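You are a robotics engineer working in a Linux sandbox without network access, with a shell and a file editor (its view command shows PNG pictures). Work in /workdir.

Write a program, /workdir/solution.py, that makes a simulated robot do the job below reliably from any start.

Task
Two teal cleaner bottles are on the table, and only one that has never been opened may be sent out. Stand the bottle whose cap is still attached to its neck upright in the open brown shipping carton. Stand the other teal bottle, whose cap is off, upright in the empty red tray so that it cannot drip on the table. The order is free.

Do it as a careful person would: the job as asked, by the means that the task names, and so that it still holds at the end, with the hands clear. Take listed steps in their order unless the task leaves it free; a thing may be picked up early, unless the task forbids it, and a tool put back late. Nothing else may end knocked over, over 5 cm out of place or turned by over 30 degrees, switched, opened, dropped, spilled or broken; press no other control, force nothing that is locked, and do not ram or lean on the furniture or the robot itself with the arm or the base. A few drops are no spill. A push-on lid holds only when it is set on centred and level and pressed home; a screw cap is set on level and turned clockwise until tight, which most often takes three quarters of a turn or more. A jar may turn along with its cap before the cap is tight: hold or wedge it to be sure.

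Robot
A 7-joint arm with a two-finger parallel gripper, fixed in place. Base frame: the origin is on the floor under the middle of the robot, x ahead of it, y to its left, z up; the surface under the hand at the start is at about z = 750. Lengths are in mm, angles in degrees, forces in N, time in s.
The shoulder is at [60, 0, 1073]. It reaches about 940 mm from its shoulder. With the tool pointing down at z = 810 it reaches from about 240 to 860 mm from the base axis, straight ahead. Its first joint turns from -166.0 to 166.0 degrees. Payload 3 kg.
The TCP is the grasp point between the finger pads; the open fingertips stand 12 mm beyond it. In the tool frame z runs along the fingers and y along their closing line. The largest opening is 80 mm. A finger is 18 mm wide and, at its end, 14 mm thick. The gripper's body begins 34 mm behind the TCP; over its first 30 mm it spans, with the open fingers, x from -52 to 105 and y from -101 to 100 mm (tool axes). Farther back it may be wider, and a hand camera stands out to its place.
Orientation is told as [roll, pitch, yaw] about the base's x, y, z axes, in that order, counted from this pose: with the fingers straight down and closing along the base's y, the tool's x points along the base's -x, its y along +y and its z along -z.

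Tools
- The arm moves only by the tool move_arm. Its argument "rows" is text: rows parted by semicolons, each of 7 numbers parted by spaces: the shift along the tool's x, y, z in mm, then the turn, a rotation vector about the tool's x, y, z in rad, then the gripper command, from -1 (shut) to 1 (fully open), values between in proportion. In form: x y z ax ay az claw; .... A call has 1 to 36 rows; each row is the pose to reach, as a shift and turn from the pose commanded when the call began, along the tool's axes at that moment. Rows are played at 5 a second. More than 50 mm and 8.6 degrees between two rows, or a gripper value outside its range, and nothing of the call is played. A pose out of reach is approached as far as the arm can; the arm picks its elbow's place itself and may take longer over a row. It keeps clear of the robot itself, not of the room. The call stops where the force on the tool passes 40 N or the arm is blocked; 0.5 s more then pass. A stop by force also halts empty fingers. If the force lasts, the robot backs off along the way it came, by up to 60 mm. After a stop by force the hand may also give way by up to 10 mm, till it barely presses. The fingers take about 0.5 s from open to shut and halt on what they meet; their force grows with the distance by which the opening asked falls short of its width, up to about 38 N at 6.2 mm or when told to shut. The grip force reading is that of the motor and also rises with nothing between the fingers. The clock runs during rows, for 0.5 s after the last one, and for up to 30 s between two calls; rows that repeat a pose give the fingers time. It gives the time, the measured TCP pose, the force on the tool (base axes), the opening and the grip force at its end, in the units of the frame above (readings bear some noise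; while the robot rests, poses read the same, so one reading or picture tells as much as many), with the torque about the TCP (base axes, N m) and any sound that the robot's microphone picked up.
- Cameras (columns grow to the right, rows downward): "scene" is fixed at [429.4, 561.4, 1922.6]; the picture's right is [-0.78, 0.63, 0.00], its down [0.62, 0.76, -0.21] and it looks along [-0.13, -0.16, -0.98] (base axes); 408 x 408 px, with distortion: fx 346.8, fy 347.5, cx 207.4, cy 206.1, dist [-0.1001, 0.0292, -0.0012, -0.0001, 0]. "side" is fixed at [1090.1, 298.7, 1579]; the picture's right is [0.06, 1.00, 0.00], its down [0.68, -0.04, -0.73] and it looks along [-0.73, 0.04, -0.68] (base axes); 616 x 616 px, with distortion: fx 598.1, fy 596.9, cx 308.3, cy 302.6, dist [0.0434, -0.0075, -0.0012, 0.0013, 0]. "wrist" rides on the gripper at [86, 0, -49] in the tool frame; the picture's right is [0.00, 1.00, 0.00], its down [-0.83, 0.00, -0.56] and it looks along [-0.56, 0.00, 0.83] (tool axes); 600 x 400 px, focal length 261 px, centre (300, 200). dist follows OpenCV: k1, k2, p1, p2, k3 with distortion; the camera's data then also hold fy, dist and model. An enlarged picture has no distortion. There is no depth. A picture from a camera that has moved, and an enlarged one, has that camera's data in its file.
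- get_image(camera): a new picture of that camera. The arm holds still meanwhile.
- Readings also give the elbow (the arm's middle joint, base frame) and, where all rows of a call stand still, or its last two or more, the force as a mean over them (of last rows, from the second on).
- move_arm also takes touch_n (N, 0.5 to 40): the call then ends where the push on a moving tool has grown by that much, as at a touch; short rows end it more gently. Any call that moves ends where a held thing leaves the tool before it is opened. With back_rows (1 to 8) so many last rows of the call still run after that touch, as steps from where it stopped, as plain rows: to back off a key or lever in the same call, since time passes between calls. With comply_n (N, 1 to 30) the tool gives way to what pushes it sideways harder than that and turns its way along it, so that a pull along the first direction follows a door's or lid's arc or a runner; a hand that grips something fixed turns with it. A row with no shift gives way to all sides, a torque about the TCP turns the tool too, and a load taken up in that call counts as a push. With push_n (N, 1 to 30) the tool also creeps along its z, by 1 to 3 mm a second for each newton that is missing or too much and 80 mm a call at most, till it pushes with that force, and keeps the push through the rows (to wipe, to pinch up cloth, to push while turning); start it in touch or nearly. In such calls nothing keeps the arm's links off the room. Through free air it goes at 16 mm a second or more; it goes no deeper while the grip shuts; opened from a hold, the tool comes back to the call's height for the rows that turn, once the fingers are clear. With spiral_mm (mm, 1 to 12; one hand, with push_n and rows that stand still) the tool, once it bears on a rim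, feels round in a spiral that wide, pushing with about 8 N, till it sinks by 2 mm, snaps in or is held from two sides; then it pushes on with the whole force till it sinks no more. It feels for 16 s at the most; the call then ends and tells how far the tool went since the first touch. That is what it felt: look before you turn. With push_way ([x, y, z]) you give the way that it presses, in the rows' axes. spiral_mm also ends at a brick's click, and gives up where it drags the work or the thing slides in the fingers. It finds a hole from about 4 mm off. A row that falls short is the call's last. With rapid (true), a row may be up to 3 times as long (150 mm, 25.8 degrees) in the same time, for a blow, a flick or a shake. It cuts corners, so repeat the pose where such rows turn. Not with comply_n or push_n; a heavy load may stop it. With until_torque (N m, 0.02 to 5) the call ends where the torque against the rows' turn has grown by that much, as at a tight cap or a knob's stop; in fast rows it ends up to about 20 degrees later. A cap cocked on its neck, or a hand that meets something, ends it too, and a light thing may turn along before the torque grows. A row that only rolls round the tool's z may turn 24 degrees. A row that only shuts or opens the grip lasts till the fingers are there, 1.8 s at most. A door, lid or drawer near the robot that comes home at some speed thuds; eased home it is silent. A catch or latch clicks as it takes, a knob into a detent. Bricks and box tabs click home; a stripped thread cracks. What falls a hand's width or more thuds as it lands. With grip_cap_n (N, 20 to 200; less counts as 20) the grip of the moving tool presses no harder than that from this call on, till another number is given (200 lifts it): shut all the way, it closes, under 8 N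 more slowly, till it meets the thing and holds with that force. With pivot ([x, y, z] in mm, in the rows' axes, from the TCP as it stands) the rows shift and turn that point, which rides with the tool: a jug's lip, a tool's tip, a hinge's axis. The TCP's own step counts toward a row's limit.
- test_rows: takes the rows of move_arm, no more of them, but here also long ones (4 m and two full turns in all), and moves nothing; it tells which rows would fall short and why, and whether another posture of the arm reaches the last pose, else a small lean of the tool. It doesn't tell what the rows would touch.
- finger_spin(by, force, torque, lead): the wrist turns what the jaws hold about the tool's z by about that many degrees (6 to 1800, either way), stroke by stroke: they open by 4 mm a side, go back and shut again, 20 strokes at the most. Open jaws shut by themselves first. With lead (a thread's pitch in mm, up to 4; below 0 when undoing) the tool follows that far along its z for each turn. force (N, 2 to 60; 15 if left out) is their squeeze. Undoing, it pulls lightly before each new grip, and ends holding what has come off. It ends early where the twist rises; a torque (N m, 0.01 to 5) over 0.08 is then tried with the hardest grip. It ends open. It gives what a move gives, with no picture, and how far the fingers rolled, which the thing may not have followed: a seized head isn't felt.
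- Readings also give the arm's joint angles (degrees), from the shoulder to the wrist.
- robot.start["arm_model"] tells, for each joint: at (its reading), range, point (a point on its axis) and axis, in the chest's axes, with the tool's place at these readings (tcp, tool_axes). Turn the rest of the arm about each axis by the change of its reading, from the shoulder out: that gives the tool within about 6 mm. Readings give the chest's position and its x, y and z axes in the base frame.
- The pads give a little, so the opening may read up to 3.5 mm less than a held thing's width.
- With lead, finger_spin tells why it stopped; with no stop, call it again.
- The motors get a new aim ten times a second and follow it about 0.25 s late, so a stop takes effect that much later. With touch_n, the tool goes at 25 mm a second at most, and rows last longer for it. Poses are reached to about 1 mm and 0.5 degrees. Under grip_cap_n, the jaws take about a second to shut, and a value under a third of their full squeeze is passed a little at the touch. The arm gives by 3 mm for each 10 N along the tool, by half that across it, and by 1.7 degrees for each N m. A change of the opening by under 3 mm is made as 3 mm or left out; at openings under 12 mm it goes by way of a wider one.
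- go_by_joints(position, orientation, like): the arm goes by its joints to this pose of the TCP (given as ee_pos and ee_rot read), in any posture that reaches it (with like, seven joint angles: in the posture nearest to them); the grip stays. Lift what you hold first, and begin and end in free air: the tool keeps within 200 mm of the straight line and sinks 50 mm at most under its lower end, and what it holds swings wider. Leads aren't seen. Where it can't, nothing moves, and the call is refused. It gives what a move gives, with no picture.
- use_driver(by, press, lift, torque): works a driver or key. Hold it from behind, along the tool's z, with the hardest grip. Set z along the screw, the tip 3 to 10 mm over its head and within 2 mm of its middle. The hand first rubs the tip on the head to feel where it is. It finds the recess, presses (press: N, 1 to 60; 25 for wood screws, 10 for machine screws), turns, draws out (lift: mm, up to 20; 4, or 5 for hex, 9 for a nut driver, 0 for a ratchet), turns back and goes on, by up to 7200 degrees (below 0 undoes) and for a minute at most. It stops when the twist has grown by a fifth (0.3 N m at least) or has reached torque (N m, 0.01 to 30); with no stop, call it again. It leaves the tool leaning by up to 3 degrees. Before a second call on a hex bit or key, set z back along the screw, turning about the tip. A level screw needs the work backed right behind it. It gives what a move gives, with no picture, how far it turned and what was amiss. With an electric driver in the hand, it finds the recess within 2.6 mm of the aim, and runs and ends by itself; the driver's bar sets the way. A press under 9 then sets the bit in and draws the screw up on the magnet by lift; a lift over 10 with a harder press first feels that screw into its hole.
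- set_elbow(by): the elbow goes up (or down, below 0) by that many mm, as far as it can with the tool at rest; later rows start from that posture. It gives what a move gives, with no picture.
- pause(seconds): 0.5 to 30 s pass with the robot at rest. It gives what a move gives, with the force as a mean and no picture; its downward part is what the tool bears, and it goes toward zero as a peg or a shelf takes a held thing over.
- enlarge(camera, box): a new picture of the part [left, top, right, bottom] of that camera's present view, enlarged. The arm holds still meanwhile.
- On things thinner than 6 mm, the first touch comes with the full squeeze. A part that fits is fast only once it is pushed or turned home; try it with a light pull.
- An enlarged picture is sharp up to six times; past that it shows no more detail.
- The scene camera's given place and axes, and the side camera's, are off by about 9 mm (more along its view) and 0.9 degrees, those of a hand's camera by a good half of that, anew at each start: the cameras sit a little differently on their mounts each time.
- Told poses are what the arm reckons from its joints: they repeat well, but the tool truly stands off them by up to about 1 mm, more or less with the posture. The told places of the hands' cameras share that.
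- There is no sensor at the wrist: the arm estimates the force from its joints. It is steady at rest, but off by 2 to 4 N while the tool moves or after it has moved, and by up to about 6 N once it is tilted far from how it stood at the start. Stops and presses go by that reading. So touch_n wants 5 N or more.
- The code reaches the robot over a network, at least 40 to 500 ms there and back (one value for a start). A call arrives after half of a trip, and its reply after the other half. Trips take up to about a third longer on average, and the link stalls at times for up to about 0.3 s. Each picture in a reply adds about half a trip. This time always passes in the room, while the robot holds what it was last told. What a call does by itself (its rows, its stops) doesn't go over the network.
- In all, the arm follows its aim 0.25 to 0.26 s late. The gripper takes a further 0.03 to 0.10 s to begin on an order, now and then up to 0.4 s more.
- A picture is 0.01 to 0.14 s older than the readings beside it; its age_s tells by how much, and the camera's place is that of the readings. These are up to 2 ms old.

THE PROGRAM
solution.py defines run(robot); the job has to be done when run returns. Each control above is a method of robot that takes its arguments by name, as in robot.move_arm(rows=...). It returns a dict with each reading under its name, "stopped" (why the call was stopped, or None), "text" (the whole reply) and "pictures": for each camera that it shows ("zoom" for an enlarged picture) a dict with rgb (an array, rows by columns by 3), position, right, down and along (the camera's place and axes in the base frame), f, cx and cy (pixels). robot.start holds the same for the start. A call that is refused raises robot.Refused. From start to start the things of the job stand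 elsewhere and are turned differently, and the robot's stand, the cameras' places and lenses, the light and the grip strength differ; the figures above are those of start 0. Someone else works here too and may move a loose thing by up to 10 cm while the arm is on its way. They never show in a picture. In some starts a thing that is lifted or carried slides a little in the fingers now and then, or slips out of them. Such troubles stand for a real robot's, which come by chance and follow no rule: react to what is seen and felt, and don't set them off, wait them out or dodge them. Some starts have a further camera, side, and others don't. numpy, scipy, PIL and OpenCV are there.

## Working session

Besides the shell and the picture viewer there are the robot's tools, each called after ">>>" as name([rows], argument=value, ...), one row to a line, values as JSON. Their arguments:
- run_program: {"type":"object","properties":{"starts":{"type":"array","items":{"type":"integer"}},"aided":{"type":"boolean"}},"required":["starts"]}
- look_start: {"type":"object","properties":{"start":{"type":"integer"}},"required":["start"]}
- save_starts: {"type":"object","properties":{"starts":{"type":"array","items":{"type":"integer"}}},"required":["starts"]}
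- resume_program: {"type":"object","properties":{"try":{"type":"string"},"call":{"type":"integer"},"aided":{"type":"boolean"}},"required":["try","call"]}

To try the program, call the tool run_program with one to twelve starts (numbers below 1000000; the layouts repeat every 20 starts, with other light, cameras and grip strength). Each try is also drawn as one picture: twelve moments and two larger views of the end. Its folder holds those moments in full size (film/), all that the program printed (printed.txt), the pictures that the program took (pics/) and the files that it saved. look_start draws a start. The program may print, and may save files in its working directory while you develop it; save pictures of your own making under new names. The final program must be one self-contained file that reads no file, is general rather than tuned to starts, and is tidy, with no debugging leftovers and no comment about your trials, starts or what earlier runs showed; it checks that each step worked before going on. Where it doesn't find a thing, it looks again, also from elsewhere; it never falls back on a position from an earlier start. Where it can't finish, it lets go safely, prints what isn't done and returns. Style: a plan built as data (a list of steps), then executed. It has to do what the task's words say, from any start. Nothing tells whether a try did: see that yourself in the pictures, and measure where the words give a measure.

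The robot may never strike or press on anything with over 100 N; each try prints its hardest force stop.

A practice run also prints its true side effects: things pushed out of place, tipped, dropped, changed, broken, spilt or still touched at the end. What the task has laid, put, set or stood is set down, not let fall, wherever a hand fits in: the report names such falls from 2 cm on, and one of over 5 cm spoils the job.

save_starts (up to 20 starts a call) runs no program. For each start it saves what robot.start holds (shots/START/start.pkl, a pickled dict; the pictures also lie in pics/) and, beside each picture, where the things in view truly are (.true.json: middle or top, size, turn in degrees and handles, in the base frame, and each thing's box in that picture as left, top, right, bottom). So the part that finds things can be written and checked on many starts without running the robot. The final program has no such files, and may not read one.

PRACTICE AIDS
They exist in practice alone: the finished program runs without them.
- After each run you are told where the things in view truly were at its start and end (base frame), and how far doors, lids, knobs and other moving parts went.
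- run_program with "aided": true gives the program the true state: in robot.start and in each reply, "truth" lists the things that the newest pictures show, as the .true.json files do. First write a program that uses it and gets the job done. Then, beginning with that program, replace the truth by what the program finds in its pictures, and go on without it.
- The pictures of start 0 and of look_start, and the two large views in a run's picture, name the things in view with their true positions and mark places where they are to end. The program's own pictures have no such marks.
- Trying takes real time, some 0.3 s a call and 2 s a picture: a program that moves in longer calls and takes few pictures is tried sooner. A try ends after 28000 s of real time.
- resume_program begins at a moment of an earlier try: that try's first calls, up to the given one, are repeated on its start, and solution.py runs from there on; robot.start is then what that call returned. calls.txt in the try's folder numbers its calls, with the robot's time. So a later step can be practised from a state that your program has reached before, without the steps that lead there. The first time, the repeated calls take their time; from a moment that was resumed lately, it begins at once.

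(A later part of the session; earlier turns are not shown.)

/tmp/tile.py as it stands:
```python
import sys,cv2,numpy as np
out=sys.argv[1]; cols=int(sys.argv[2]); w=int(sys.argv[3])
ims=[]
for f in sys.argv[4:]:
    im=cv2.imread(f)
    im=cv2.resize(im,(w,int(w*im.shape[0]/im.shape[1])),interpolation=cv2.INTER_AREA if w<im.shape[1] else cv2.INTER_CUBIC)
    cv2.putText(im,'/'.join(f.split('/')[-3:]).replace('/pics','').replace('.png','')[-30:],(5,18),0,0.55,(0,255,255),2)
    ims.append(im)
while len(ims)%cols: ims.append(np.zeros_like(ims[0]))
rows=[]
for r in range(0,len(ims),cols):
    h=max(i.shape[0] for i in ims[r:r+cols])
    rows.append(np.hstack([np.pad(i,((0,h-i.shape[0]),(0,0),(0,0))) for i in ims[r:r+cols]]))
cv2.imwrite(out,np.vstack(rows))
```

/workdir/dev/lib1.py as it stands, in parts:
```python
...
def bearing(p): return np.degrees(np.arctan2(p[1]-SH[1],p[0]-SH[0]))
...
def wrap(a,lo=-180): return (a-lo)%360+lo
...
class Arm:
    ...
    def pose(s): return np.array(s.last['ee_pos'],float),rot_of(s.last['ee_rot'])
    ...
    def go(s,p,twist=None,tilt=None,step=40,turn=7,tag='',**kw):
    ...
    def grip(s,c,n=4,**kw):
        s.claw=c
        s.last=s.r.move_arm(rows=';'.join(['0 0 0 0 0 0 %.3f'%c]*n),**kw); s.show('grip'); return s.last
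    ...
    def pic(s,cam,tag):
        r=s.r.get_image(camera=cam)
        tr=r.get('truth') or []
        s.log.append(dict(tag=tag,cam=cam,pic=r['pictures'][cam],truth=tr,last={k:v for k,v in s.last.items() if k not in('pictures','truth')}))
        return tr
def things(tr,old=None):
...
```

>>> resume_program(try="runs/010_start12", call=125, aided=true)

```text
start 12: the program ran to its end; ended at 190 s after 17 calls; force stops 0; side effects: floor cleaner/cap is still touched; picture: runs/011_start12/film.png
truly, at the start (base frame, mm): cleaner bottle middle [414.0, 402.0, 874.0], turned 94.0 degrees; shipping carton top [583.0, 255.0, 752.0], turned 131.0 degrees; cleaner bottle middle [326.0, 531.0, 874.0], turned 76.0 degrees; outgoing post tray top [54.0, 825.0, 752.0], turned 176.0 degrees; lid middle [414.0, 402.0, 989.0], turned 94.0 degrees
truly, at the end (base frame, mm): cleaner bottle middle [377.0, 398.0, 874.0], turned 96.0 degrees; shipping carton top [583.0, 255.0, 752.0], turned 131.0 degrees; cleaner bottle middle [287.0, 576.0, 874.0], turned 78.0 degrees; outgoing post tray top [54.0, 825.0, 752.0], turned 176.0 degrees; lid middle [378.0, 398.0, 990.0], turned 96.0 degrees; shipping carton back flap middle [503.0, 185.0, 891.0], turned to 115.0 degrees (shut 0.0, open 130.0); shipping carton front flap middle [664.0, 325.0, 891.0], turned to 115.0 degrees (shut 0.0, open 130.0); shipping carton middle [583.0, 255.0, 800.0], turned 131.0 degrees; paper roll middle [509.0, 658.0, 778.0], turned -135.0 degrees; lid middle [354.0, 707.0, 762.0], turned -135.0 degrees; report middle [665.0, 552.0, 760.0], turned -133.0 degrees; report middle [665.0, 552.0, 753.0], turned -135.0 degrees; staple strip middle [453.0, 721.0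, 755.0], turned -45.0 degrees
truly, parts that move: shipping carton back flap turns from 0 (shut) to 130 (open) degrees: 115 at the start, 115 to 115 on the way, 115 at the end; shipping carton front flap turns from 0 (shut) to 130 (open) degrees: 115 at the start, 115 to 115 on the way, 115 at the end
gripped [377.4, 398.2, 986.0] 38.5 [-1.9, -0.7, -0.5] [([377.0, 398.0, 874.0], 96.0, 0), ([287.0, 576.0, 874.0], 78.0, 0)]
dz5 [377.2, 397.9, 990.3] 38.5 [-1.2, -0.4, -3.7] [([377.0, 398.0, 878.0], 96.0, 0), ([287.0, 576.0, 874.0], 78.0, 0)]
dz15 [377.4, 398.0, 1000.6] 38.5 [-0.8, 0.0, -2.4] [([378.0, 398.0, 882.0], 96.0, 0), ([287.0, 576.0, 874.0], 78.0, 0)]
dz40 [377.6, 398.1, 1027.0] 38.5 [-1.6, -1.1, -3.6] [([377.0, 397.0, 908.0], 96.0, 0), ([287.0, 576.0, 874.0], 78.0, 0)]
dz72 [377.4, 398.2, 1057.3] 38.5 [-1.2, 0.7, -3.8] [([377.0, 398.0, 939.0], 96.0, 0), ([287.0, 576.0, 874.0], 78.0, 0)]
dz25 [377.7, 398.5, 1010.8] 38.5 [-0.7, 0.7, -2.3] [([377.0, 398.0, 892.0], 96.0, 0), ([287.0, 576.0, 874.0], 78.0, 0)]
touch [377.5, 398.8, 992.7] 38.5 [-1.4, -0.1, -1.7] [([377.0, 398.0, 874.0], 96.0, 0), ([287.0, 576.0, 874.0], 78.0, 0)]
wait [377.6, 398.7, 992.7] 38.5 [-1.3, 0.0, -2.3] [([377.0, 398.0, 874.0], 96.0, 0), ([287.0, 576.0, 874.0], 78.0, 0)]
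touch2 [377.6, 398.5, 992.9] 38.5 [-1.0, -0.2, -2.2] [([377.0, 398.0, 874.0], 96.0, 0), ([287.0, 576.0, 874.0], 78.0, 0)]
```

```bash
cd /workdir; grep -n "CHANGED" runs/010_start12/log.txt | cut -c1-200; sed -n 58,80p runs/010_start12/log.txt | cut -c1-200; ls runs/011_start12/pics; python3 /tmp/tile.py view/a.png 2 600 runs/011_start12/pics/*wrist*.png
```

```text
9:   CHANGED open [326. 531. 874.  76.   0.] [288. 573. 874.  84.   0.]
75:   CHANGED capped [415. 401. 874.  94.   0.] [375. 398. 875.  97.   4.]
 err 0.8 97.9 [414.0, 402.0, 1044.0, -135.0, -0.0] F [0.1, -0.7, -2.8] w 38.7 25.7 [36.0, -1.0, 13.0, 124.0, 0.0, 57.0, -46.0] []
 err 0.7 99.3 [414.0, 402.0, 996.0, -135.0, 0.0] F [-1.3, 0.5, -2.7] w 38.7 25.7 [36.0, 3.0, 13.0, 126.0, -1.0, 50.0, -45.0] []
 err 5.4 102.1 [414.0, 402.0, 971.0, -135.0, 0.0] F [-0.7, -0.4, -1.9] w 38.7 26.2 [36.0, 5.0, 13.0, 128.0, -2.0, 47.0, -44.0] ["stopped in row 11: the force on the tool changed by as much as was aske
grip 103.7 [414.0, 402.0, 971.0, -135.0, 0.0] F [-0.8, -0.3, 0.5] w 43.8 0.1 [36.0, 5.0, 13.0, 128.0, -2.0, 47.0, -44.0] []
grip 104.8 [414.0, 402.0, 971.0, -135.0, 0.0] F [-0.8, -0.4, 0.5] w 79.6 0.1 [36.0, 5.0, 13.0, 128.0, -2.0, 47.0, -44.0] []
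 err 0.4 106.2 [414.0, 402.0, 1070.0, -135.0, 0.0] F [-0.8, -0.7, -1.5] w 79.6 0.0 [35.0, -2.0, 13.0, 121.0, 0.0, 61.0, -46.0] []
 err 0.5 107.5 [415.0, 401.0, 1060.0, -135.0, 0.0] F [-1.7, 0.1, -0.2] w 79.6 0.1 [35.0, -1.0, 13.0, 122.0, 0.0, 60.0, -46.0] []
 err 0.9 109.2 [416.0, 401.0, 985.0, -134.0, -0.0] F [-0.8, -0.3, -0.3] w 79.6 0.0 [35.0, 4.0, 14.0, 127.0, -2.0, 48.0, -44.0] []
grip 110.6 [416.0, 401.0, 985.0, -134.0, -0.0] F [-0.8, -0.3, -0.7] w 38.5 26.7 [35.0, 4.0, 14.0, 127.0, -2.0, 48.0, -44.0] []
 err 0.7 112.2 [415.0, 402.0, 1058.0, -134.0, 0.0] F [-0.7, 0.5, -4.0] w 38.5 27.0 [34.0, -1.0, 14.0, 122.0, 0.0, 59.0, -46.0] []
 err 0.9 113.5 [430.0, 388.0, 1056.0, -134.0, 0.0] F [-1.3, 0.1, -3.8] w 38.5 26.7 [33.0, -1.0, 13.0, 122.0, 0.0, 59.0, -46.0] []
 err 0.4 114.5 [415.0, 401.0, 1057.0, -134.0, 0.0] F [-0.3, 0.2, -3.2] w 38.5 26.6 [34.0, -1.0, 14.0, 122.0, 0.0, 59.0, -46.0] []
 err 0.7 115.9 [415.0, 401.0, 1009.0, -135.0, -0.0] F [0.3, -0.1, -2.8] w 38.5 27.0 [34.0, 2.0, 14.0, 126.0, -1.0, 52.0, -45.0] []
 err 13.1 118.1 [415.0, 401.0, 993.0, -134.0, 0.0] F [-0.8, -0.4, -2.5] w 38.5 27.0 [34.0, 4.0, 14.0, 126.0, -1.0, 50.0, -45.0] ["stopped in row 8: the force on the tool changed by as much as was aske
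grip 119.7 [415.0, 401.0, 993.0, -135.0, 0.0] F [-1.1, -0.4, -0.7] w 43.6 0.2 [34.0, 4.0, 14.0, 126.0, -1.0, 50.0, -45.0] []
grip 120.7 [415.0, 401.0, 993.0, -135.0, 0.0] F [-0.4, -0.4, -1.5] w 79.6 0.0 [34.0, 4.0, 14.0, 126.0, -1.0, 50.0, -44.0] []
 err 0.5 122.0 [415.0, 401.0, 1070.0, -134.0, -0.0] F [-1.0, -0.4, -1.0] w 79.6 0.2 [34.0, -2.0, 14.0, 121.0, 0.0, 61.0, -46.0] []
   CHANGED capped [415. 401. 874.  94.   0.] [375. 398. 875.  97.   4.]
 err 1.0 123.4 [375.0, 397.0, 1060.0, -135.0, -0.0] F [-0.6, 0.4, -0.1] w 79.6 0.0 [35.0, -6.0, 16.0, 128.0, 2.0, 59.0, -47.0] []
 err 0.9 125.3 [375.0, 399.0, 971.0, -134.0, 0.0] F [-0.4, -0.5, 0.7] w 79.6 0.1 [35.0, 1.0, 17.0, 133.0, -0.0, 46.0, -45.0] []
grip 126.8 [375.0, 399.0, 971.0, -134.0, 0.0] F [-0.6, -0.5, 0.6] w 39.4 27.1 [35.0, 1.0, 17.0, 133.0, -0.0, 46.0, -45.0] []
 err 0.2 128.4 [375.0, 398.0, 1043.0, -134.0, 0.0] F [-0.8, 0.3, -4.0] w 38.9 27.4 [35.0, -5.0, 16.0, 129.0, 2.0, 56.0, -47.0] []
 err 1.2 129.7 [392.0, 386.0, 1044.0, -135.0, -0.0] F [-0.7, 1.2, -3.6] w 38.9 26.5 [34.0, -5.0, 15.0, 128.0, 2.0, 56.0, -47.0] []
154_wrist.json
154_wrist.png
156_wrist.json
156_wrist.png
158_wrist.json
158_wrist.png
160_wrist.json
160_wrist.png
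163_wrist.json
163_wrist.png
165_wrist.json
165_wrist.png
167_wrist.json
167_wrist.png
169_wrist.json
169_wrist.png
171_wrist.json
171_wrist.png
```

View /workdir/view/a.png

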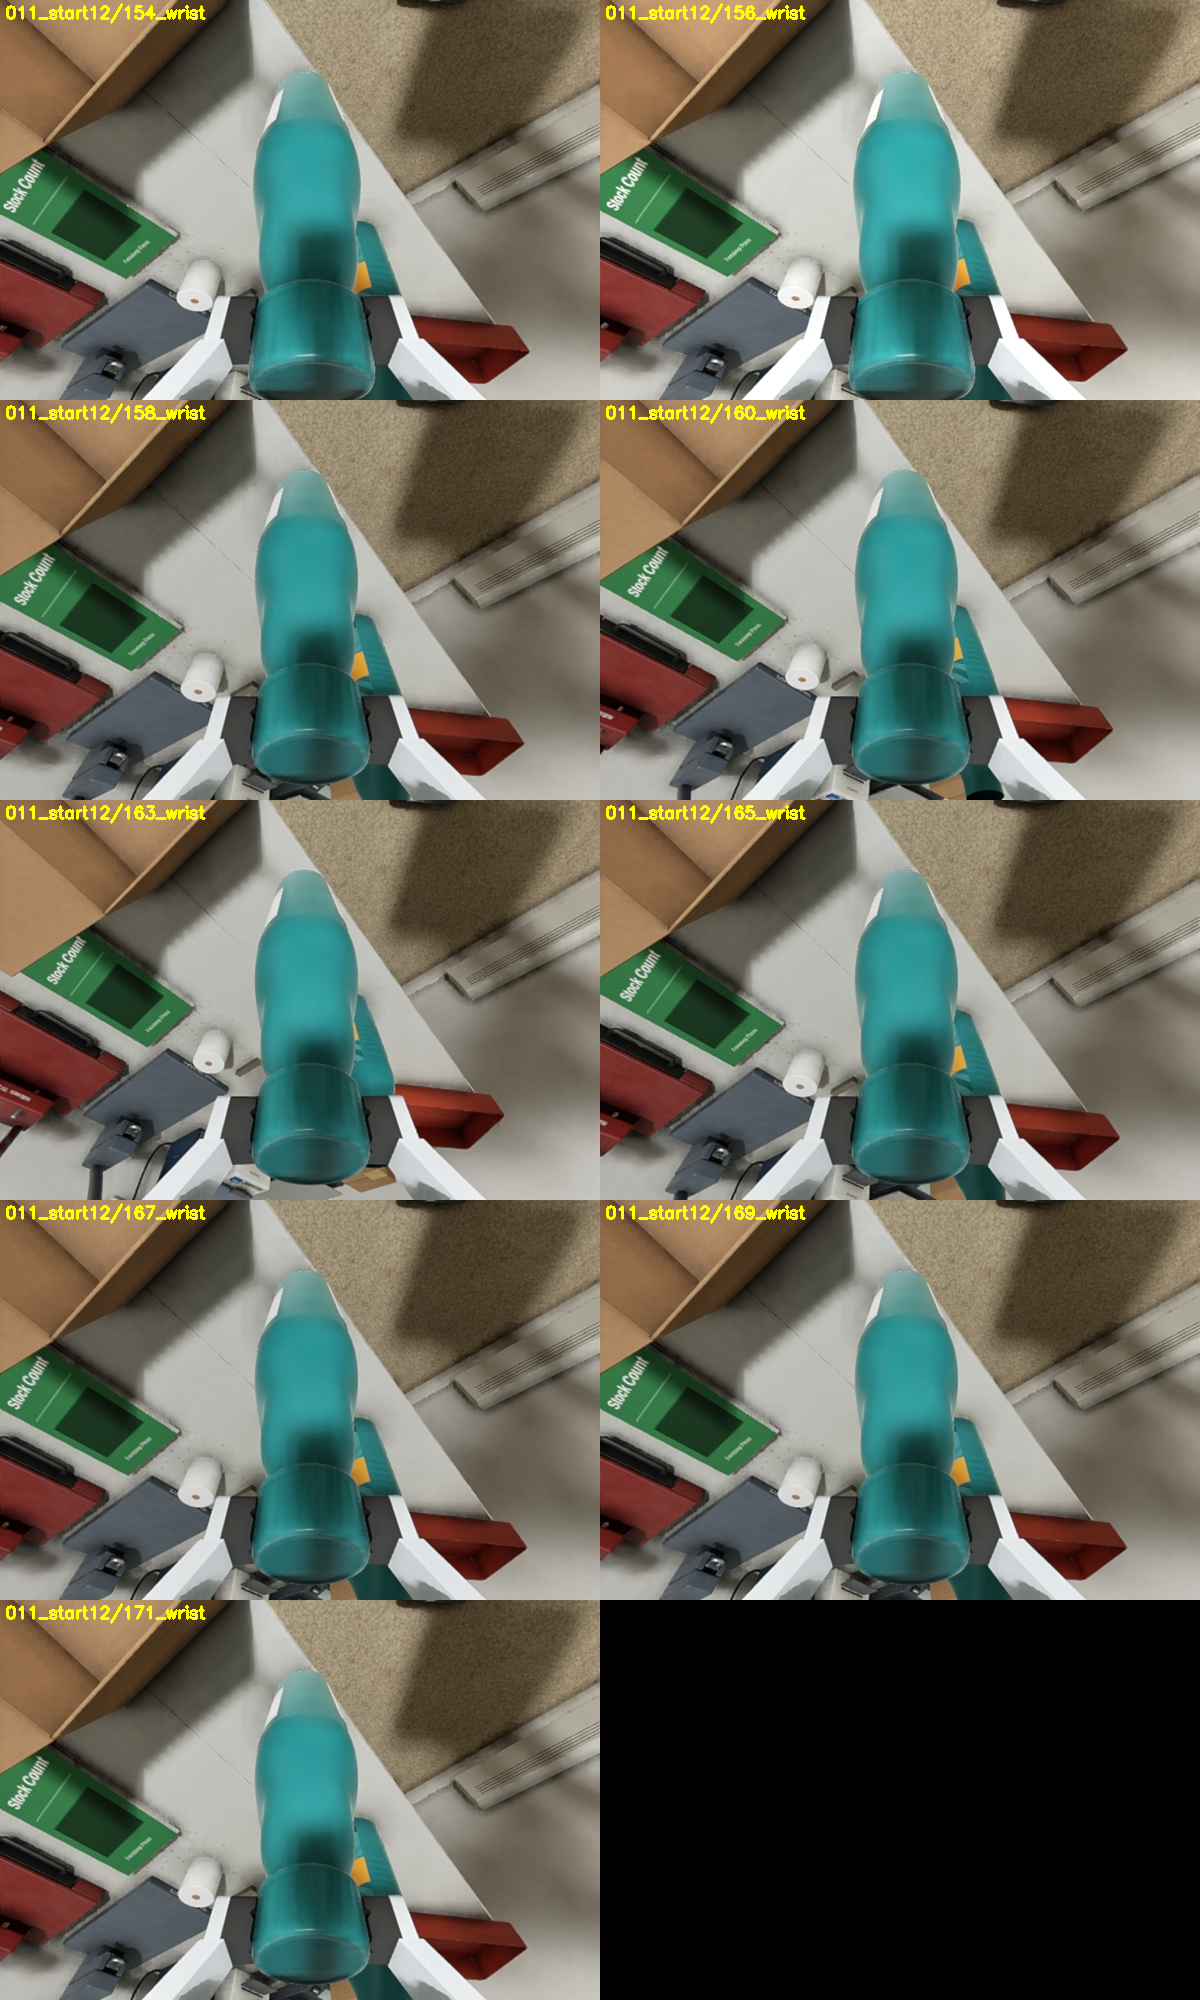

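```bash
cd /workdir; cat > dev/exp6.py <<'E'
def job(a,robot):
    def st(tag):
        tr=a.pic('wrist',tag)
        print(tag,a.last['time_s'],a.last['ee_pos'],a.last['width'],a.last['wrist_force'],[(t['centre'],t['yaw'],t['tilt']) for t in tr if t['name']=='cleaner bottle'][:1])
    a.claw=-1
    st('touch')
    a.grip((a.last["width"]+5)/40-1,n=4); st('stage')
    a.grip(1,n=1); st('open'); st('open');st('open')
    p=a.pose()[0]
    a.go(np.r_[p[:2],1070]); st('up'); st('up')
E
cat dev/lib1.py dev/exp6.py > solution.py
```

```text
(no output)
```

>>> resume_program(try="runs/010_start12", call=130, aided=true)

```text
start 12: the program ran to its end; ended at 191 s after 10 calls; force stops 0; side effects: none; picture: runs/012_start12/film.png
truly, at the start (base frame, mm): cleaner bottle middle [414.0, 402.0, 874.0], turned 94.0 degrees; shipping carton top [583.0, 255.0, 752.0], turned 131.0 degrees; cleaner bottle middle [326.0, 531.0, 874.0], turned 76.0 degrees; outgoing post tray top [54.0, 825.0, 752.0], turned 176.0 degrees; lid middle [414.0, 402.0, 989.0], turned 94.0 degrees
truly, at the end (base frame, mm): cleaner bottle middle [376.0, 397.0, 874.0], turned 96.0 degrees; shipping carton top [583.0, 255.0, 752.0], turned 131.0 degrees; cleaner bottle middle [287.0, 576.0, 874.0], turned 78.0 degrees; outgoing post tray top [54.0, 825.0, 752.0], turned 176.0 degrees; lid middle [376.0, 397.0, 989.0], turned 96.0 degrees; shipping carton back flap middle [503.0, 185.0, 891.0], turned to 115.0 degrees (shut 0.0, open 130.0); shipping carton front flap middle [664.0, 325.0, 891.0], turned to 115.0 degrees (shut 0.0, open 130.0); shipping carton middle [583.0, 255.0, 800.0], turned 131.0 degrees; paper roll middle [509.0, 658.0, 778.0],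 turned -135.0 degrees; lid middle [354.0, 707.0, 762.0], turned -135.0 degrees; report middle [665.0, 552.0, 760.0], turned -133.0 degrees
truly, parts that move: shipping carton back flap turns from 0 (shut) to 130 (open) degrees: 115 at the start, 115 to 115 on the way, 115 at the end; shipping carton front flap turns from 0 (shut) to 130 (open) degrees: 115 at the start, 115 to 115 on the way, 115 at the end
touch 185.4 [377.2, 398.4, 986.2] 38.5 [-1.0, 0.7, -3.0] [([376.0, 398.0, 874.0], 96.0, 0)]
stage 187.2 [377.2, 398.5, 986.2] 43.6 [-0.9, 0.5, -0.6] [([376.0, 397.0, 874.0], 96.0, 0)]
open 188.4 [377.2, 398.5, 986.2] 79.6 [-0.9, 0.4, -0.6] [([376.0, 397.0, 874.0], 96.0, 0)]
open 188.4 [377.2, 398.5, 986.2] 79.6 [-0.9, 0.4, -0.6] [([376.0, 397.0, 874.0], 96.0, 0)]
open 188.4 [377.2, 398.5, 986.2] 79.6 [-0.9, 0.4, -0.6] [([376.0, 397.0, 874.0], 96.0, 0)]
up 190.5 [376.2, 397.6, 1069.5] 79.6 [-1.0, 0.2, -0.3] [([376.0, 397.0, 874.0], 96.0, 0)]
up 190.5 [376.2, 397.6, 1069.5] 79.6 [-1.0, 0.2, -0.3] [([376.0, 397.0, 874.0], 96.0, 0)]
```

```bash
cd /workdir; cat > dev/exp7.py <<'E'
def job(a,robot):
    o=things(robot.start['truth'])
    p=a.pose()[0]
    a.go([p[0],p[1],1150],tag='rise')
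    name='capped'
    def st(tag):
        nonlocal o
        tr=a.pic('wrist',tag); a.log[-1]['pic']=None
        bs=[t for t in tr if t['name']=='cleaner bottle']
        b=min(bs,key=lambda t:np.hypot(*(np.array(t['centre'][:2])-o[name][:2])))
        new=np.r_[b['centre'],b['yaw'],b['tilt']]; d=a.pose()[1].T@(new-o[name])[:3]; o[name]=new
        return '%s(%d,%d,t%d)'%(tag,d[0],d[1],new[4]) if np.abs(d[:2]).max()>2 or new[4]>0 else tag
    for gz in (985,985,985,985,985,985,985,985):
        if o[name][4]>8: break
        tw=wrap(o[name][3]-bearing(o[name]),-170); tw=tw-180 if tw>10 else tw
        xy=o[name][:2].copy()
        a.go(np.r_[xy,1060],tw,0)
        a.go(np.r_[xy,gz],step=20); a.grip(-1,n=3); w=a.last['width']; t0=a.last['time_s']
        for q in (np.r_[xy,gz+60],np.r_[xy,gz+25]):
            if a.last['width']>20: a.go(q,step=20)
        if a.last['width']>20:
            a.go(np.r_[xy,gz-5],step=3,touch_n=8)
        if a.last['width']>20:
            out=['w %.1f>%.1f slid %.0f'%(w,a.last['width'],a.pose()[0][2]-gz),st('touch')]
            a.grip((a.last["width"]+5)/40-1,n=4); out.append(st('stage'))
            a.grip(1,n=1); out.append(st('open'))
        else:
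            out=['LOST']; robot.pause(seconds=2); a.grip(1,n=1)
        p=a.pose()[0]
        a.go(np.r_[p[:2],1070]); out.append(st('up'))
        if o[name][4]>0: robot.pause(seconds=2); out.append(st('rest'))
        print(' '.join(out))
E
cat dev/lib1.py dev/exp7.py > solution.py
```

```text
(no output)
```

>>> run_program(starts=[12,3,19,13], aided=true)

```text
start 12: the program ran to its end; ended at 121 s after 100 calls; force stops 0; side effects: none; picture: runs/013_start12/film.png
truly, at the start (base frame, mm): cleaner bottle middle [414.0, 402.0, 874.0], turned 94.0 degrees; shipping carton top [583.0, 255.0, 752.0], turned 131.0 degrees; cleaner bottle middle [326.0, 531.0, 874.0], turned 76.0 degrees; outgoing post tray top [54.0, 825.0, 752.0], turned 176.0 degrees; lid middle [414.0, 402.0, 989.0], turned 94.0 degrees
truly, at the end (base frame, mm): cleaner bottle middle [404.0, 404.0, 874.0], turned 94.0 degrees; shipping carton top [583.0, 255.0, 752.0], turned 131.0 degrees; cleaner bottle middle [326.0, 531.0, 874.0], turned 76.0 degrees; outgoing post tray top [54.0, 825.0, 752.0], turned 176.0 degrees; lid middle [404.0, 404.0, 990.0], turned 94.0 degrees; shipping carton back flap middle [503.0, 185.0, 891.0], turned to 115.0 degrees (shut 0.0, open 130.0); shipping carton front flap middle [664.0, 325.0, 891.0], turned to 115.0 degrees (shut 0.0, open 130.0); shipping carton middle [583.0, 255.0, 800.0], turned 131.0 degrees; paper roll middle [509.0, 658.0, 778.0], turned -135.0 degrees; report middle [665.0, 552.0, 760.0], turned -133.0 degrees; lid middle [354.0, 707.0, 762.0], turned -135.0 degrees; report middle [665.0, 552.0, 753.0], turned -135.0 degrees
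truly, parts that move: shipping carton back flap turns from 0 (shut) to 130 (open) degrees: 115 at the start, 115 to 115 on the way, 115 at the end; shipping carton front flap turns from 0 (shut) to 130 (open) degrees: 115 at the start, 115 to 115 on the way, 115 at the end
w 38.7>38.5 slid 1 touch(0,1,t1) stage open up
w 38.5>38.5 slid -0 touch stage open up
w 38.5>38.5 slid -1 touch stage open up
w 38.5>38.5 slid 0 touch(1,1,t1) stage(0,2,t0) open up
w 38.5>38.5 slid 0 touch stage open up
w 38.5>38.5 slid 0 touch stage open up
LOST up(0,12,t0)
w 38.5>38.5 slid 0 touch stage open up

start 3: the program ran to its end; ended at 126 s after 105 calls; force stops 0; side effects: none; picture: runs/013_start3/film.png
truly, at the start (base frame, mm): cleaner bottle middle [313.0, 414.0, 874.0], turned -33.0 degrees; shipping carton top [600.0, 188.0, 752.0], turned 34.0 degrees; cleaner bottle middle [343.0, 586.0, 874.0], turned -58.0 degrees; outgoing post tray top [80.0, 752.0, 752.0], turned -132.0 degrees; lid middle [313.0, 414.0, 989.0], turned -33.0 degrees; shipping carton back flap middle [541.0, 276.0, 891.0], turned to 115.0 degrees (shut 0.0, open 130.0); shipping carton middle [600.0, 187.0, 800.0], turned 34.0 degrees; paper roll middle [438.0, 658.0, 778.0], turned -135.0 degrees; report middle [594.0, 552.0, 760.0], turned -133.0 degrees; report middle [594.0, 552.0, 753.0], turned -135.0 degrees; shipping carton front flap middle [660.0, 99.0, 891.0], turned to 115.0 degrees (shut 0.0, open 130.0); lid middle [283.0, 707.0, 762.0], turned -135.0 degrees
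truly, at the end (base frame, mm): cleaner bottle middle [313.0, 417.0, 874.0], turned -33.0 degrees; shipping carton top [600.0, 188.0, 752.0], turned 34.0 degrees; cleaner bottle middle [343.0, 586.0, 874.0], turned -58.0 degrees; outgoing post tray top [80.0, 752.0, 752.0], turned -132.0 degrees; lid middle [313.0, 417.0, 989.0], turned -33.0 degrees; shipping carton back flap middle [541.0, 276.0, 891.0], turned to 115.0 degrees (shut 0.0, open 130.0); paper roll middle [438.0, 658.0, 778.0], turned -135.0 degrees; lid middle [283.0, 707.0, 762.0], turned -135.0 degrees; report middle [594.0, 552.0, 760.0], turned -133.0 degrees; staple strip middle [382.0, 721.0, 755.0], turned -45.0 degrees; report middle [594.0, 552.0, 753.0], turned -135.0 degrees
truly, parts that move: shipping carton back flap turns from 0 (shut) to 130 (open) degrees: 115 at the start, 115 to 115 on the way, 115 at the end; shipping carton front flap turns from 0 (shut) to 130 (open) degrees: 115 at the start, 115 to 115 on the way, 115 at the end
w 38.6>38.6 slid 7 touch stage open up
w 38.6>38.6 slid 0 touch stage open up
w 38.6>38.6 slid -0 touch stage open up
w 38.6>38.6 slid -0 touch stage open up
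w 38.6>38.6 slid -0 touch stage open up
w 38.6>38.6 slid 0 touch stage open up
w 38.6>38.6 slid 0 touch stage open up
w 38.6>38.6 slid -0 touch stage open up

start 19: the program ran to its end; ended at 148 s after 106 calls; force stops 3, the hardest at 40 N; side effects: none; picture: runs/013_start19/film.png
truly, at the start (base frame, mm): cleaner bottle middle [374.0, 431.0, 874.0], turned 165.0 degrees; shipping carton top [614.0, 193.0, 752.0], turned -31.0 degrees; cleaner bottle middle [405.0, 542.0, 874.0], turned -51.0 degrees; outgoing post tray top [34.0, 766.0, 752.0], turned -118.0 degrees; lid middle [374.0, 431.0, 989.0], turned 165.0 degrees; shipping carton back flap middle [669.0, 285.0, 891.0], turned to 115.0 degrees (shut 0.0, open 130.0); shipping carton front flap middle [560.0, 101.0, 891.0], turned to 115.0 degrees (shut 0.0, open 130.0); shipping carton middle [614.0, 193.0, 800.0], turned -31.0 degrees; paper roll middle [474.0, 622.0, 778.0], turned -135.0 degrees
truly, at the end (base frame, mm): cleaner bottle middle [338.0, 313.0, 874.0], turned 166.0 degrees; shipping carton top [614.0, 193.0, 752.0], turned -31.0 degrees; cleaner bottle middle [405.0, 542.0, 874.0], turned -51.0 degrees; outgoing post tray top [34.0, 766.0, 752.0], turned -118.0 degrees; lid middle [338.0, 313.0, 989.0], turned 166.0 degrees; shipping carton front flap middle [560.0, 101.0, 891.0], turned to 115.0 degrees (shut 0.0, open 130.0); shipping carton back flap middle [669.0, 285.0, 891.0], turned to 115.0 degrees (shut 0.0, open 130.0); shipping carton middle [614.0, 193.0, 800.0], turned -31.0 degrees; paper roll middle [474.0, 622.0, 778.0], turned -135.0 degrees
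truly, parts that move: shipping carton back flap turns from 0 (shut) to 130 (open) degrees: 115 at the start, 115 to 115 on the way, 115 at the end; shipping carton front flap turns from 0 (shut) to 130 (open) degrees: 115 at the start, 115 to 115 on the way, 115 at the end
w 38.5>38.5 slid 0 touch stage open up
w 38.5>38.5 slid 0 touch stage open up
w 38.5>38.5 slid 8 touch stage(0,4,t0) open(0,17,t0) up
w 38.5>38.5 slid 8 touch(0,-2,t0) stage(0,4,t0) open(0,18,t0) up
w 38.8>38.8 slid 9 touch stage(-1,2,t1) open(1,16,t1) up(0,2,t0)
w 38.5>38.5 slid 8 touch(0,-2,t1) stage(0,4,t0) open(0,17,t1) up
w 39.2>38.8 slid 9 touch stage open(0,17,t0) up
w 40.2>39.9 slid 9 touch(0,8,t4) stage(0,0,t4) open(0,9,t0) up

start 13: the program ran to its end; ended at 141 s after 105 calls; force stops 0; side effects: none; picture: runs/013_start13/film.png
truly, at the start (base frame, mm): cleaner bottle middle [620.0, 354.0, 874.0], turned 114.0 degrees; shipping carton top [740.0, 197.0, 752.0], turned 52.0 degrees; cleaner bottle middle [334.0, 660.0, 874.0], turned -147.0 degrees; outgoing post tray top [40.0, 838.0, 752.0], turned 137.0 degrees; lid middle [620.0, 354.0, 989.0], turned 114.0 degrees; shipping carton back flap middle [657.0, 263.0, 891.0], turned to 115.0 degrees (shut 0.0, open 130.0)
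truly, at the end (base frame, mm): cleaner bottle middle [612.0, 358.0, 874.0], turned 114.0 degrees; shipping carton top [740.0, 197.0, 752.0], turned 52.0 degrees; cleaner bottle middle [334.0, 660.0, 874.0], turned -147.0 degrees; outgoing post tray top [40.0, 838.0, 752.0], turned 137.0 degrees; lid middle [612.0, 358.0, 990.0], turned 114.0 degrees; shipping carton back flap middle [657.0, 263.0, 891.0], turned to 115.0 degrees (shut 0.0, open 130.0); shipping carton middle [740.0, 197.0, 800.0], turned 52.0 degrees; shipping carton front flap middle [824.0, 131.0, 891.0], turned to 115.0 degrees (shut 0.0, open 130.0); ink pad middle [834.0, 396.0, 756.0], turned -45.0 degrees; report middle [700.0, 587.0, 760.0], turned -133.0 degrees; report middle [700.0, 587.0, 753.0], turned -135.0 degrees; rubber stamp middle [856.0, 502.0, 786.0], turned -45.0 degrees; rubber stamp middle [909.0, 449.0, 786.0], turned -45.0 degrees; paper roll middle [544.0, 693.0, 778.0], turned -135.0 degrees
truly, parts that move: shipping carton back flap turns from 0 (shut) to 130 (open) degrees: 115 at the start, 115 to 115 on the way, 115 at the end; shipping carton front flap turns from 0 (shut) to 130 (open) degrees: 115 at the start, 115 to 115 on the way, 115 at the end; adding machine zero key slides from 0 (shut) to 3 (open) mm: -0 at the start, -0 to -0 on the way, -0 at the end; adding machine total key slides from 0 (shut) to 3 (open) mm: -0 at the start, -0 to -0 on the way, -0 at the end
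w 38.5>38.5 slid 0 touch stage open up
w 38.5>38.5 slid 1 touch stage open up
w 38.5>38.5 slid 0 touch stage open up
w 38.5>38.5 slid 0 touch stage open up
w 38.5>38.5 slid 0 touch(-1,0,t1) stage open up
w 38.5>38.5 slid 0 touch(-1,0,t1) stage open up
w 38.5>38.5 slid 0 touch stage open up
w 38.5>38.5 slid 0 touch stage open up
```

```bash
cd /workdir; cat > dev/exp7.py <<'E'
def job(a,robot):
    o=things(robot.start['truth'])
    p=a.pose()[0]
    a.go([p[0],p[1],1150],tag='rise')
    name='capped'; home=o[name][:2].copy()
    def st(tag):
        nonlocal o
        tr=a.pic('wrist',tag); a.log[-1]['pic']=None
        bs=[t for t in tr if t['name']=='cleaner bottle']
        b=min(bs,key=lambda t:np.hypot(*(np.array(t['centre'][:2])-o[name][:2])))
        new=np.r_[b['centre'],b['yaw'],b['tilt']]; d=a.pose()[1].T@(new-o[name])[:3]; o[name]=new
        return '%s(%d,%d,t%d)'%(tag,d[0],d[1],new[4]) if np.abs(d[:2]).max()>2 or new[4]>0 else tag
    n=0; line=[]
    for gz in (985,)*12:
        if o[name][4]>8: break
        tw=wrap(o[name][3]-bearing(o[name]),-170); tw=tw-180 if tw>10 else tw
        xy=o[name][:2].copy()
        a.go(np.r_[xy,1060],tw,0)
        a.go(np.r_[xy,gz],step=20); a.grip(-1,n=3); w=a.last['width']; t0=a.last['time_s']
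        for q in (np.r_[xy,gz+60],np.r_[home,gz+25]):
            if a.last['width']>20: a.go(q,step=20)
        if a.last['width']>20:
            a.go(np.r_[home,gz-5],step=3,touch_n=8)
        if a.last['width']>20:
            slid=a.pose()[0][2]-gz
            if slid<4:
                out=['.']; a.grip((a.last["width"]+5)/40-1,n=4); a.grip(1,n=1)
            else:
                out=['\nv%d w %.1f>%.1f slid %.0f'%(n%3,w,a.last['width'],slid),st('touch')]; w=a.last['width']
                if n%3==2:
                    a.go(np.r_[home,gz-5],step=3,touch_n=25); out.append(st('push%.0f'%(a.pose()[0][2]-gz)))
                a.grip((w+5)/40-1,n=4); out.append(st('stage'))
                if n%3==0:
                    a.go(np.r_[home,gz-2],step=3,touch_n=12); out.append(st('down%.0f'%(a.pose()[0][2]-gz)))
                if n%3==1:
                    a.grip((w+14)/40-1,n=3); out.append(st('wider')); robot.enlarge(camera='wrist',box=[200,250,400,400])
                    a.go(np.r_[home,gz-2],step=3,touch_n=12); out.append(st('down%.0f'%(a.pose()[0][2]-gz)))
                a.grip(1,n=1); out.append(st('open')); n+=1
        else:
            out=['LOST']; robot.pause(seconds=2); a.grip(1,n=1)
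        p=a.pose()[0]
        a.go(np.r_[p[:2],1070]); s=st('up'); out.append(s if out[0]!='.' else '')
        if o[name][4]>0: robot.pause(seconds=2); out.append(st('rest'))
        line+=out
    print(' '.join(line))
E
cat dev/lib1.py dev/exp7.py > solution.py
```

```text
(no output)
```

>>> run_program(starts=[19,12,0,7], aided=true)

```text
start 19: the program ran to its end; ended at 216 s after 135 calls; force stops 0; side effects: none; picture: runs/014_start19/film.png
truly, at the start (base frame, mm): cleaner bottle middle [374.0, 431.0, 874.0], turned 165.0 degrees; shipping carton top [614.0, 193.0, 752.0], turned -31.0 degrees; cleaner bottle middle [405.0, 542.0, 874.0], turned -51.0 degrees; outgoing post tray top [34.0, 766.0, 752.0], turned -118.0 degrees; lid middle [374.0, 431.0, 989.0], turned 165.0 degrees; shipping carton back flap middle [669.0, 285.0, 891.0], turned to 115.0 degrees (shut 0.0, open 130.0); shipping carton front flap middle [560.0, 101.0, 891.0], turned to 115.0 degrees (shut 0.0, open 130.0); shipping carton middle [614.0, 193.0, 800.0], turned -31.0 degrees; paper roll middle [474.0, 622.0, 778.0], turned -135.0 degrees
truly, at the end (base frame, mm): cleaner bottle middle [374.0, 431.0, 874.0], turned 165.0 degrees; shipping carton top [614.0, 193.0, 752.0], turned -31.0 degrees; cleaner bottle middle [405.0, 542.0, 874.0], turned -51.0 degrees; outgoing post tray top [34.0, 766.0, 752.0], turned -118.0 degrees; lid middle [374.0, 431.0, 989.0], turned 165.0 degrees; paper roll middle [474.0, 622.0, 778.0], turned -135.0 degrees; shipping carton back flap middle [669.0, 285.0, 891.0], turned to 115.0 degrees (shut 0.0, open 130.0); lid middle [318.0, 672.0, 762.0], turned -135.0 degrees; staple strip middle [417.0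, 686.0, 755.0], turned -45.0 degrees; report middle [629.0, 516.0, 760.0], turned -133.0 degrees; report middle [629.0, 516.0, 753.0], turned -135.0 degrees; shipping carton front flap middle [560.0, 101.0, 891.0], turned to 115.0 degrees (shut 0.0, open 130.0); shipping carton middle [614.0, 193.0, 800.0], turned -31.0 degrees
truly, parts that move: shipping carton back flap turns from 0 (shut) to 130 (open) degrees: 115 at the start, 115 to 115 on the way, 115 at the end; shipping carton front flap turns from 0 (shut) to 130 (open) degrees: 115 at the start, 115 to 115 on the way, 115 at the end
.  .  .  .  .  .  
v0 w 38.5>38.5 slid 8 touch stage down-2 open up .  .  .  
v1 w 38.5>38.5 slid 8 touch stage wider down-2 open up .

start 12: the program ran to its end; ended at 191 s after 152 calls; force stops 0; side effects: none; picture: runs/014_start12/film.png
truly, at the start (base frame, mm): cleaner bottle middle [414.0, 402.0, 874.0], turned 94.0 degrees; shipping carton top [583.0, 255.0, 752.0], turned 131.0 degrees; cleaner bottle middle [326.0, 531.0, 874.0], turned 76.0 degrees; outgoing post tray top [54.0, 825.0, 752.0], turned 176.0 degrees; lid middle [414.0, 402.0, 989.0], turned 94.0 degrees
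truly, at the end (base frame, mm): cleaner bottle middle [416.0, 403.0, 874.0], turned 93.0 degrees; shipping carton top [583.0, 255.0, 752.0], turned 131.0 degrees; cleaner bottle middle [326.0, 531.0, 874.0], turned 76.0 degrees; outgoing post tray top [54.0, 825.0, 752.0], turned 176.0 degrees; lid middle [416.0, 403.0, 989.0], turned 93.0 degrees; shipping carton back flap middle [503.0, 185.0, 891.0], turned to 115.0 degrees (shut 0.0, open 130.0); shipping carton front flap middle [664.0, 325.0, 891.0], turned to 115.0 degrees (shut 0.0, open 130.0); shipping carton middle [583.0, 255.0, 800.0], turned 131.0 degrees; paper roll middle [509.0, 658.0, 778.0], turned -135.0 degrees; report middle [665.0, 552.0, 760.0], turned -133.0 degrees; report middle [665.0, 552.0, 753.0], turned -135.0 degrees; lid middle [354.0, 707.0, 762.0], turned -135.0 degrees; staple strip middle [453.0, 721.0, 755.0], turned -45.0 degrees
truly, parts that move: shipping carton back flap turns from 0 (shut) to 130 (open) degrees: 115 at the start, 115 to 115 on the way, 115 at the end; shipping carton front flap turns from 0 (shut) to 130 (open) degrees: 115 at the start, 115 to 115 on the way, 115 at the end
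.  .  
v0 w 38.5>38.5 slid 8 touch stage down-2 open up .  
v1 w 38.5>38.5 slid 8 touch(0,-2,t0) stage wider down-2 open up .  
v2 w 38.5>38.5 slid 8 touch push8 stage open up .  
v0 w 38.5>38.5 slid 8 touch(4,-2,t0) stage down-2 open up .  .  
v1 w 38.5>38.5 slid 8 touch(1,-2,t0) stage wider down-2 open up

start 0: the program ran to its end; ended at 212 s after 144 calls; force stops 0; side effects: none; picture: runs/014_start0/film.png
truly, at the start (base frame, mm): cleaner bottle middle [471.0, 427.0, 874.0], turned -37.0 degrees; shipping carton top [620.0, 190.0, 752.0], turned 161.0 degrees; cleaner bottle middle [355.0, 526.0, 874.0], turned 119.0 degrees; outgoing post tray top [89.0, 710.0, 752.0], turned 26.0 degrees; lid middle [471.0, 427.0, 989.0], turned -37.0 degrees; shipping carton front flap middle [654.0, 291.0, 891.0], turned to 115.0 degrees (shut 0.0, open 130.0); shipping carton back flap middle [586.0, 89.0, 891.0], turned to 115.0 degrees (shut 0.0, open 130.0); shipping carton middle [620.0, 190.0, 800.0], turned 161.0 degrees; paper roll middle [474.0, 622.0, 778.0], turned -135.0 degrees; report middle [629.0, 516.0, 760.0], turned -133.0 degrees; report middle [629.0, 516.0, 753.0], turned -135.0 degrees
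truly, at the end (base frame, mm): cleaner bottle middle [472.0, 428.0, 874.0], turned -36.0 degrees; shipping carton top [620.0, 190.0, 752.0], turned 161.0 degrees; cleaner bottle middle [355.0, 526.0, 874.0], turned 119.0 degrees; outgoing post tray top [89.0, 710.0, 752.0], turned 26.0 degrees; lid middle [472.0, 428.0, 990.0], turned -36.0 degrees; shipping carton front flap middle [654.0, 291.0, 891.0], turned to 115.0 degrees (shut 0.0, open 130.0); paper roll middle [474.0, 622.0, 778.0], turned -135.0 degrees; report middle [629.0, 516.0, 760.0], turned -133.0 degrees; report middle [629.0, 516.0, 753.0], turned -135.0 degrees; shipping carton back flap middle [586.0, 89.0, 891.0], turned to 115.0 degrees (shut 0.0, open 130.0); shipping carton middle [620.0, 190.0, 800.0], turned 161.0 degrees; staple strip middle [417.0, 686.0, 755.0], turned -45.0 degrees; lid middle [318.0, 672.0, 762.0], turned -135.0 degrees; rubber stamp middle [785.0, 431.0, 786.0], turned -45.0 degrees; ink pad middle [764.0, 325.0, 756.0], turned -45.0 degrees
truly, parts that move: shipping carton front flap turns from 0 (shut) to 130 (open) degrees: 115 at the start, 115 to 115 on the way, 115 at the end; shipping carton back flap turns from 0 (shut) to 130 (open) degrees: 115 at the start, 115 to 115 on the way, 115 at the end; heavy stapler lever turns from 0 (shut) to 32 (open) degrees: -0 at the start, -0 to -0 on the way, -0 at the end
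.  .  .  .  
v0 w 38.6>39.2 slid 9 touch(0,1,t1) stage(0,2,t1) down-2(0,0,t1) open(0,2,t0) up .  .  .  
v1 w 38.6>38.6 slid 8 touch stage wider down-2 open up 
v2 w 38.6>39.2 slid 9 touch(0,-5,t1) push9(0,0,t1) stage(0,-2,t1) open(0,1,t1) up(0,-2,t0) .  
v0 w 38.6>38.6 slid 8 touch stage down-2 open up

start 7: the program ran to its end; ended at 224 s after 126 calls; force stops 0; side effects: none; picture: runs/014_start7/film.png
truly, at the start (base frame, mm): cleaner bottle middle [441.0, 431.0, 874.0], turned 142.0 degrees; shipping carton top [605.0, 305.0, 752.0], turned 41.0 degrees; cleaner bottle middle [515.0, 506.0, 874.0], turned -33.0 degrees; outgoing post tray top [156.0, 689.0, 752.0], turned -39.0 degrees; lid middle [441.0, 431.0, 989.0], turned 142.0 degrees; shipping carton back flap middle [535.0, 386.0, 891.0], turned to 115.0 degrees (shut 0.0, open 130.0); shipping carton front flap middle [676.0, 225.0, 891.0], turned to 115.0 degrees (shut 0.0, open 130.0); shipping carton middle [605.0, 305.0, 800.0], turned 41.0 degrees
truly, at the end (base frame, mm): cleaner bottle middle [438.0, 429.0, 874.0], turned 142.0 degrees; shipping carton top [605.0, 305.0, 752.0], turned 41.0 degrees; cleaner bottle middle [515.0, 506.0, 874.0], turned -33.0 degrees; outgoing post tray top [156.0, 689.0, 752.0], turned -39.0 degrees; lid middle [438.0, 429.0, 989.0], turned 142.0 degrees; shipping carton back flap middle [535.0, 386.0, 891.0], turned to 115.0 degrees (shut 0.0, open 130.0); shipping carton middle [605.0, 305.0, 800.0], turned 41.0 degrees; shipping carton front flap middle [676.0, 225.0, 891.0], turned to 115.0 degrees (shut 0.0, open 130.0); paper roll middle [509.0, 658.0, 778.0], turned -135.0 degrees; report middle [665.0, 552.0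, 760.0], turned -133.0 degrees; report middle [665.0, 552.0, 753.0], turned -135.0 degrees; lid middle [354.0, 707.0, 762.0], turned -135.0 degrees; staple strip middle [453.0, 721.0, 755.0], turned -45.0 degrees
truly, parts that move: shipping carton back flap turns from 0 (shut) to 130 (open) degrees: 115 at the start, 115 to 115 on the way, 115 at the end; shipping carton front flap turns from 0 (shut) to 130 (open) degrees: 115 at the start, 115 to 115 on the way, 115 at the end
.  
v0 w 38.6>38.6 slid 8 touch stage down-2 open up .  .  .  .  .  .  .  .  .  .
```

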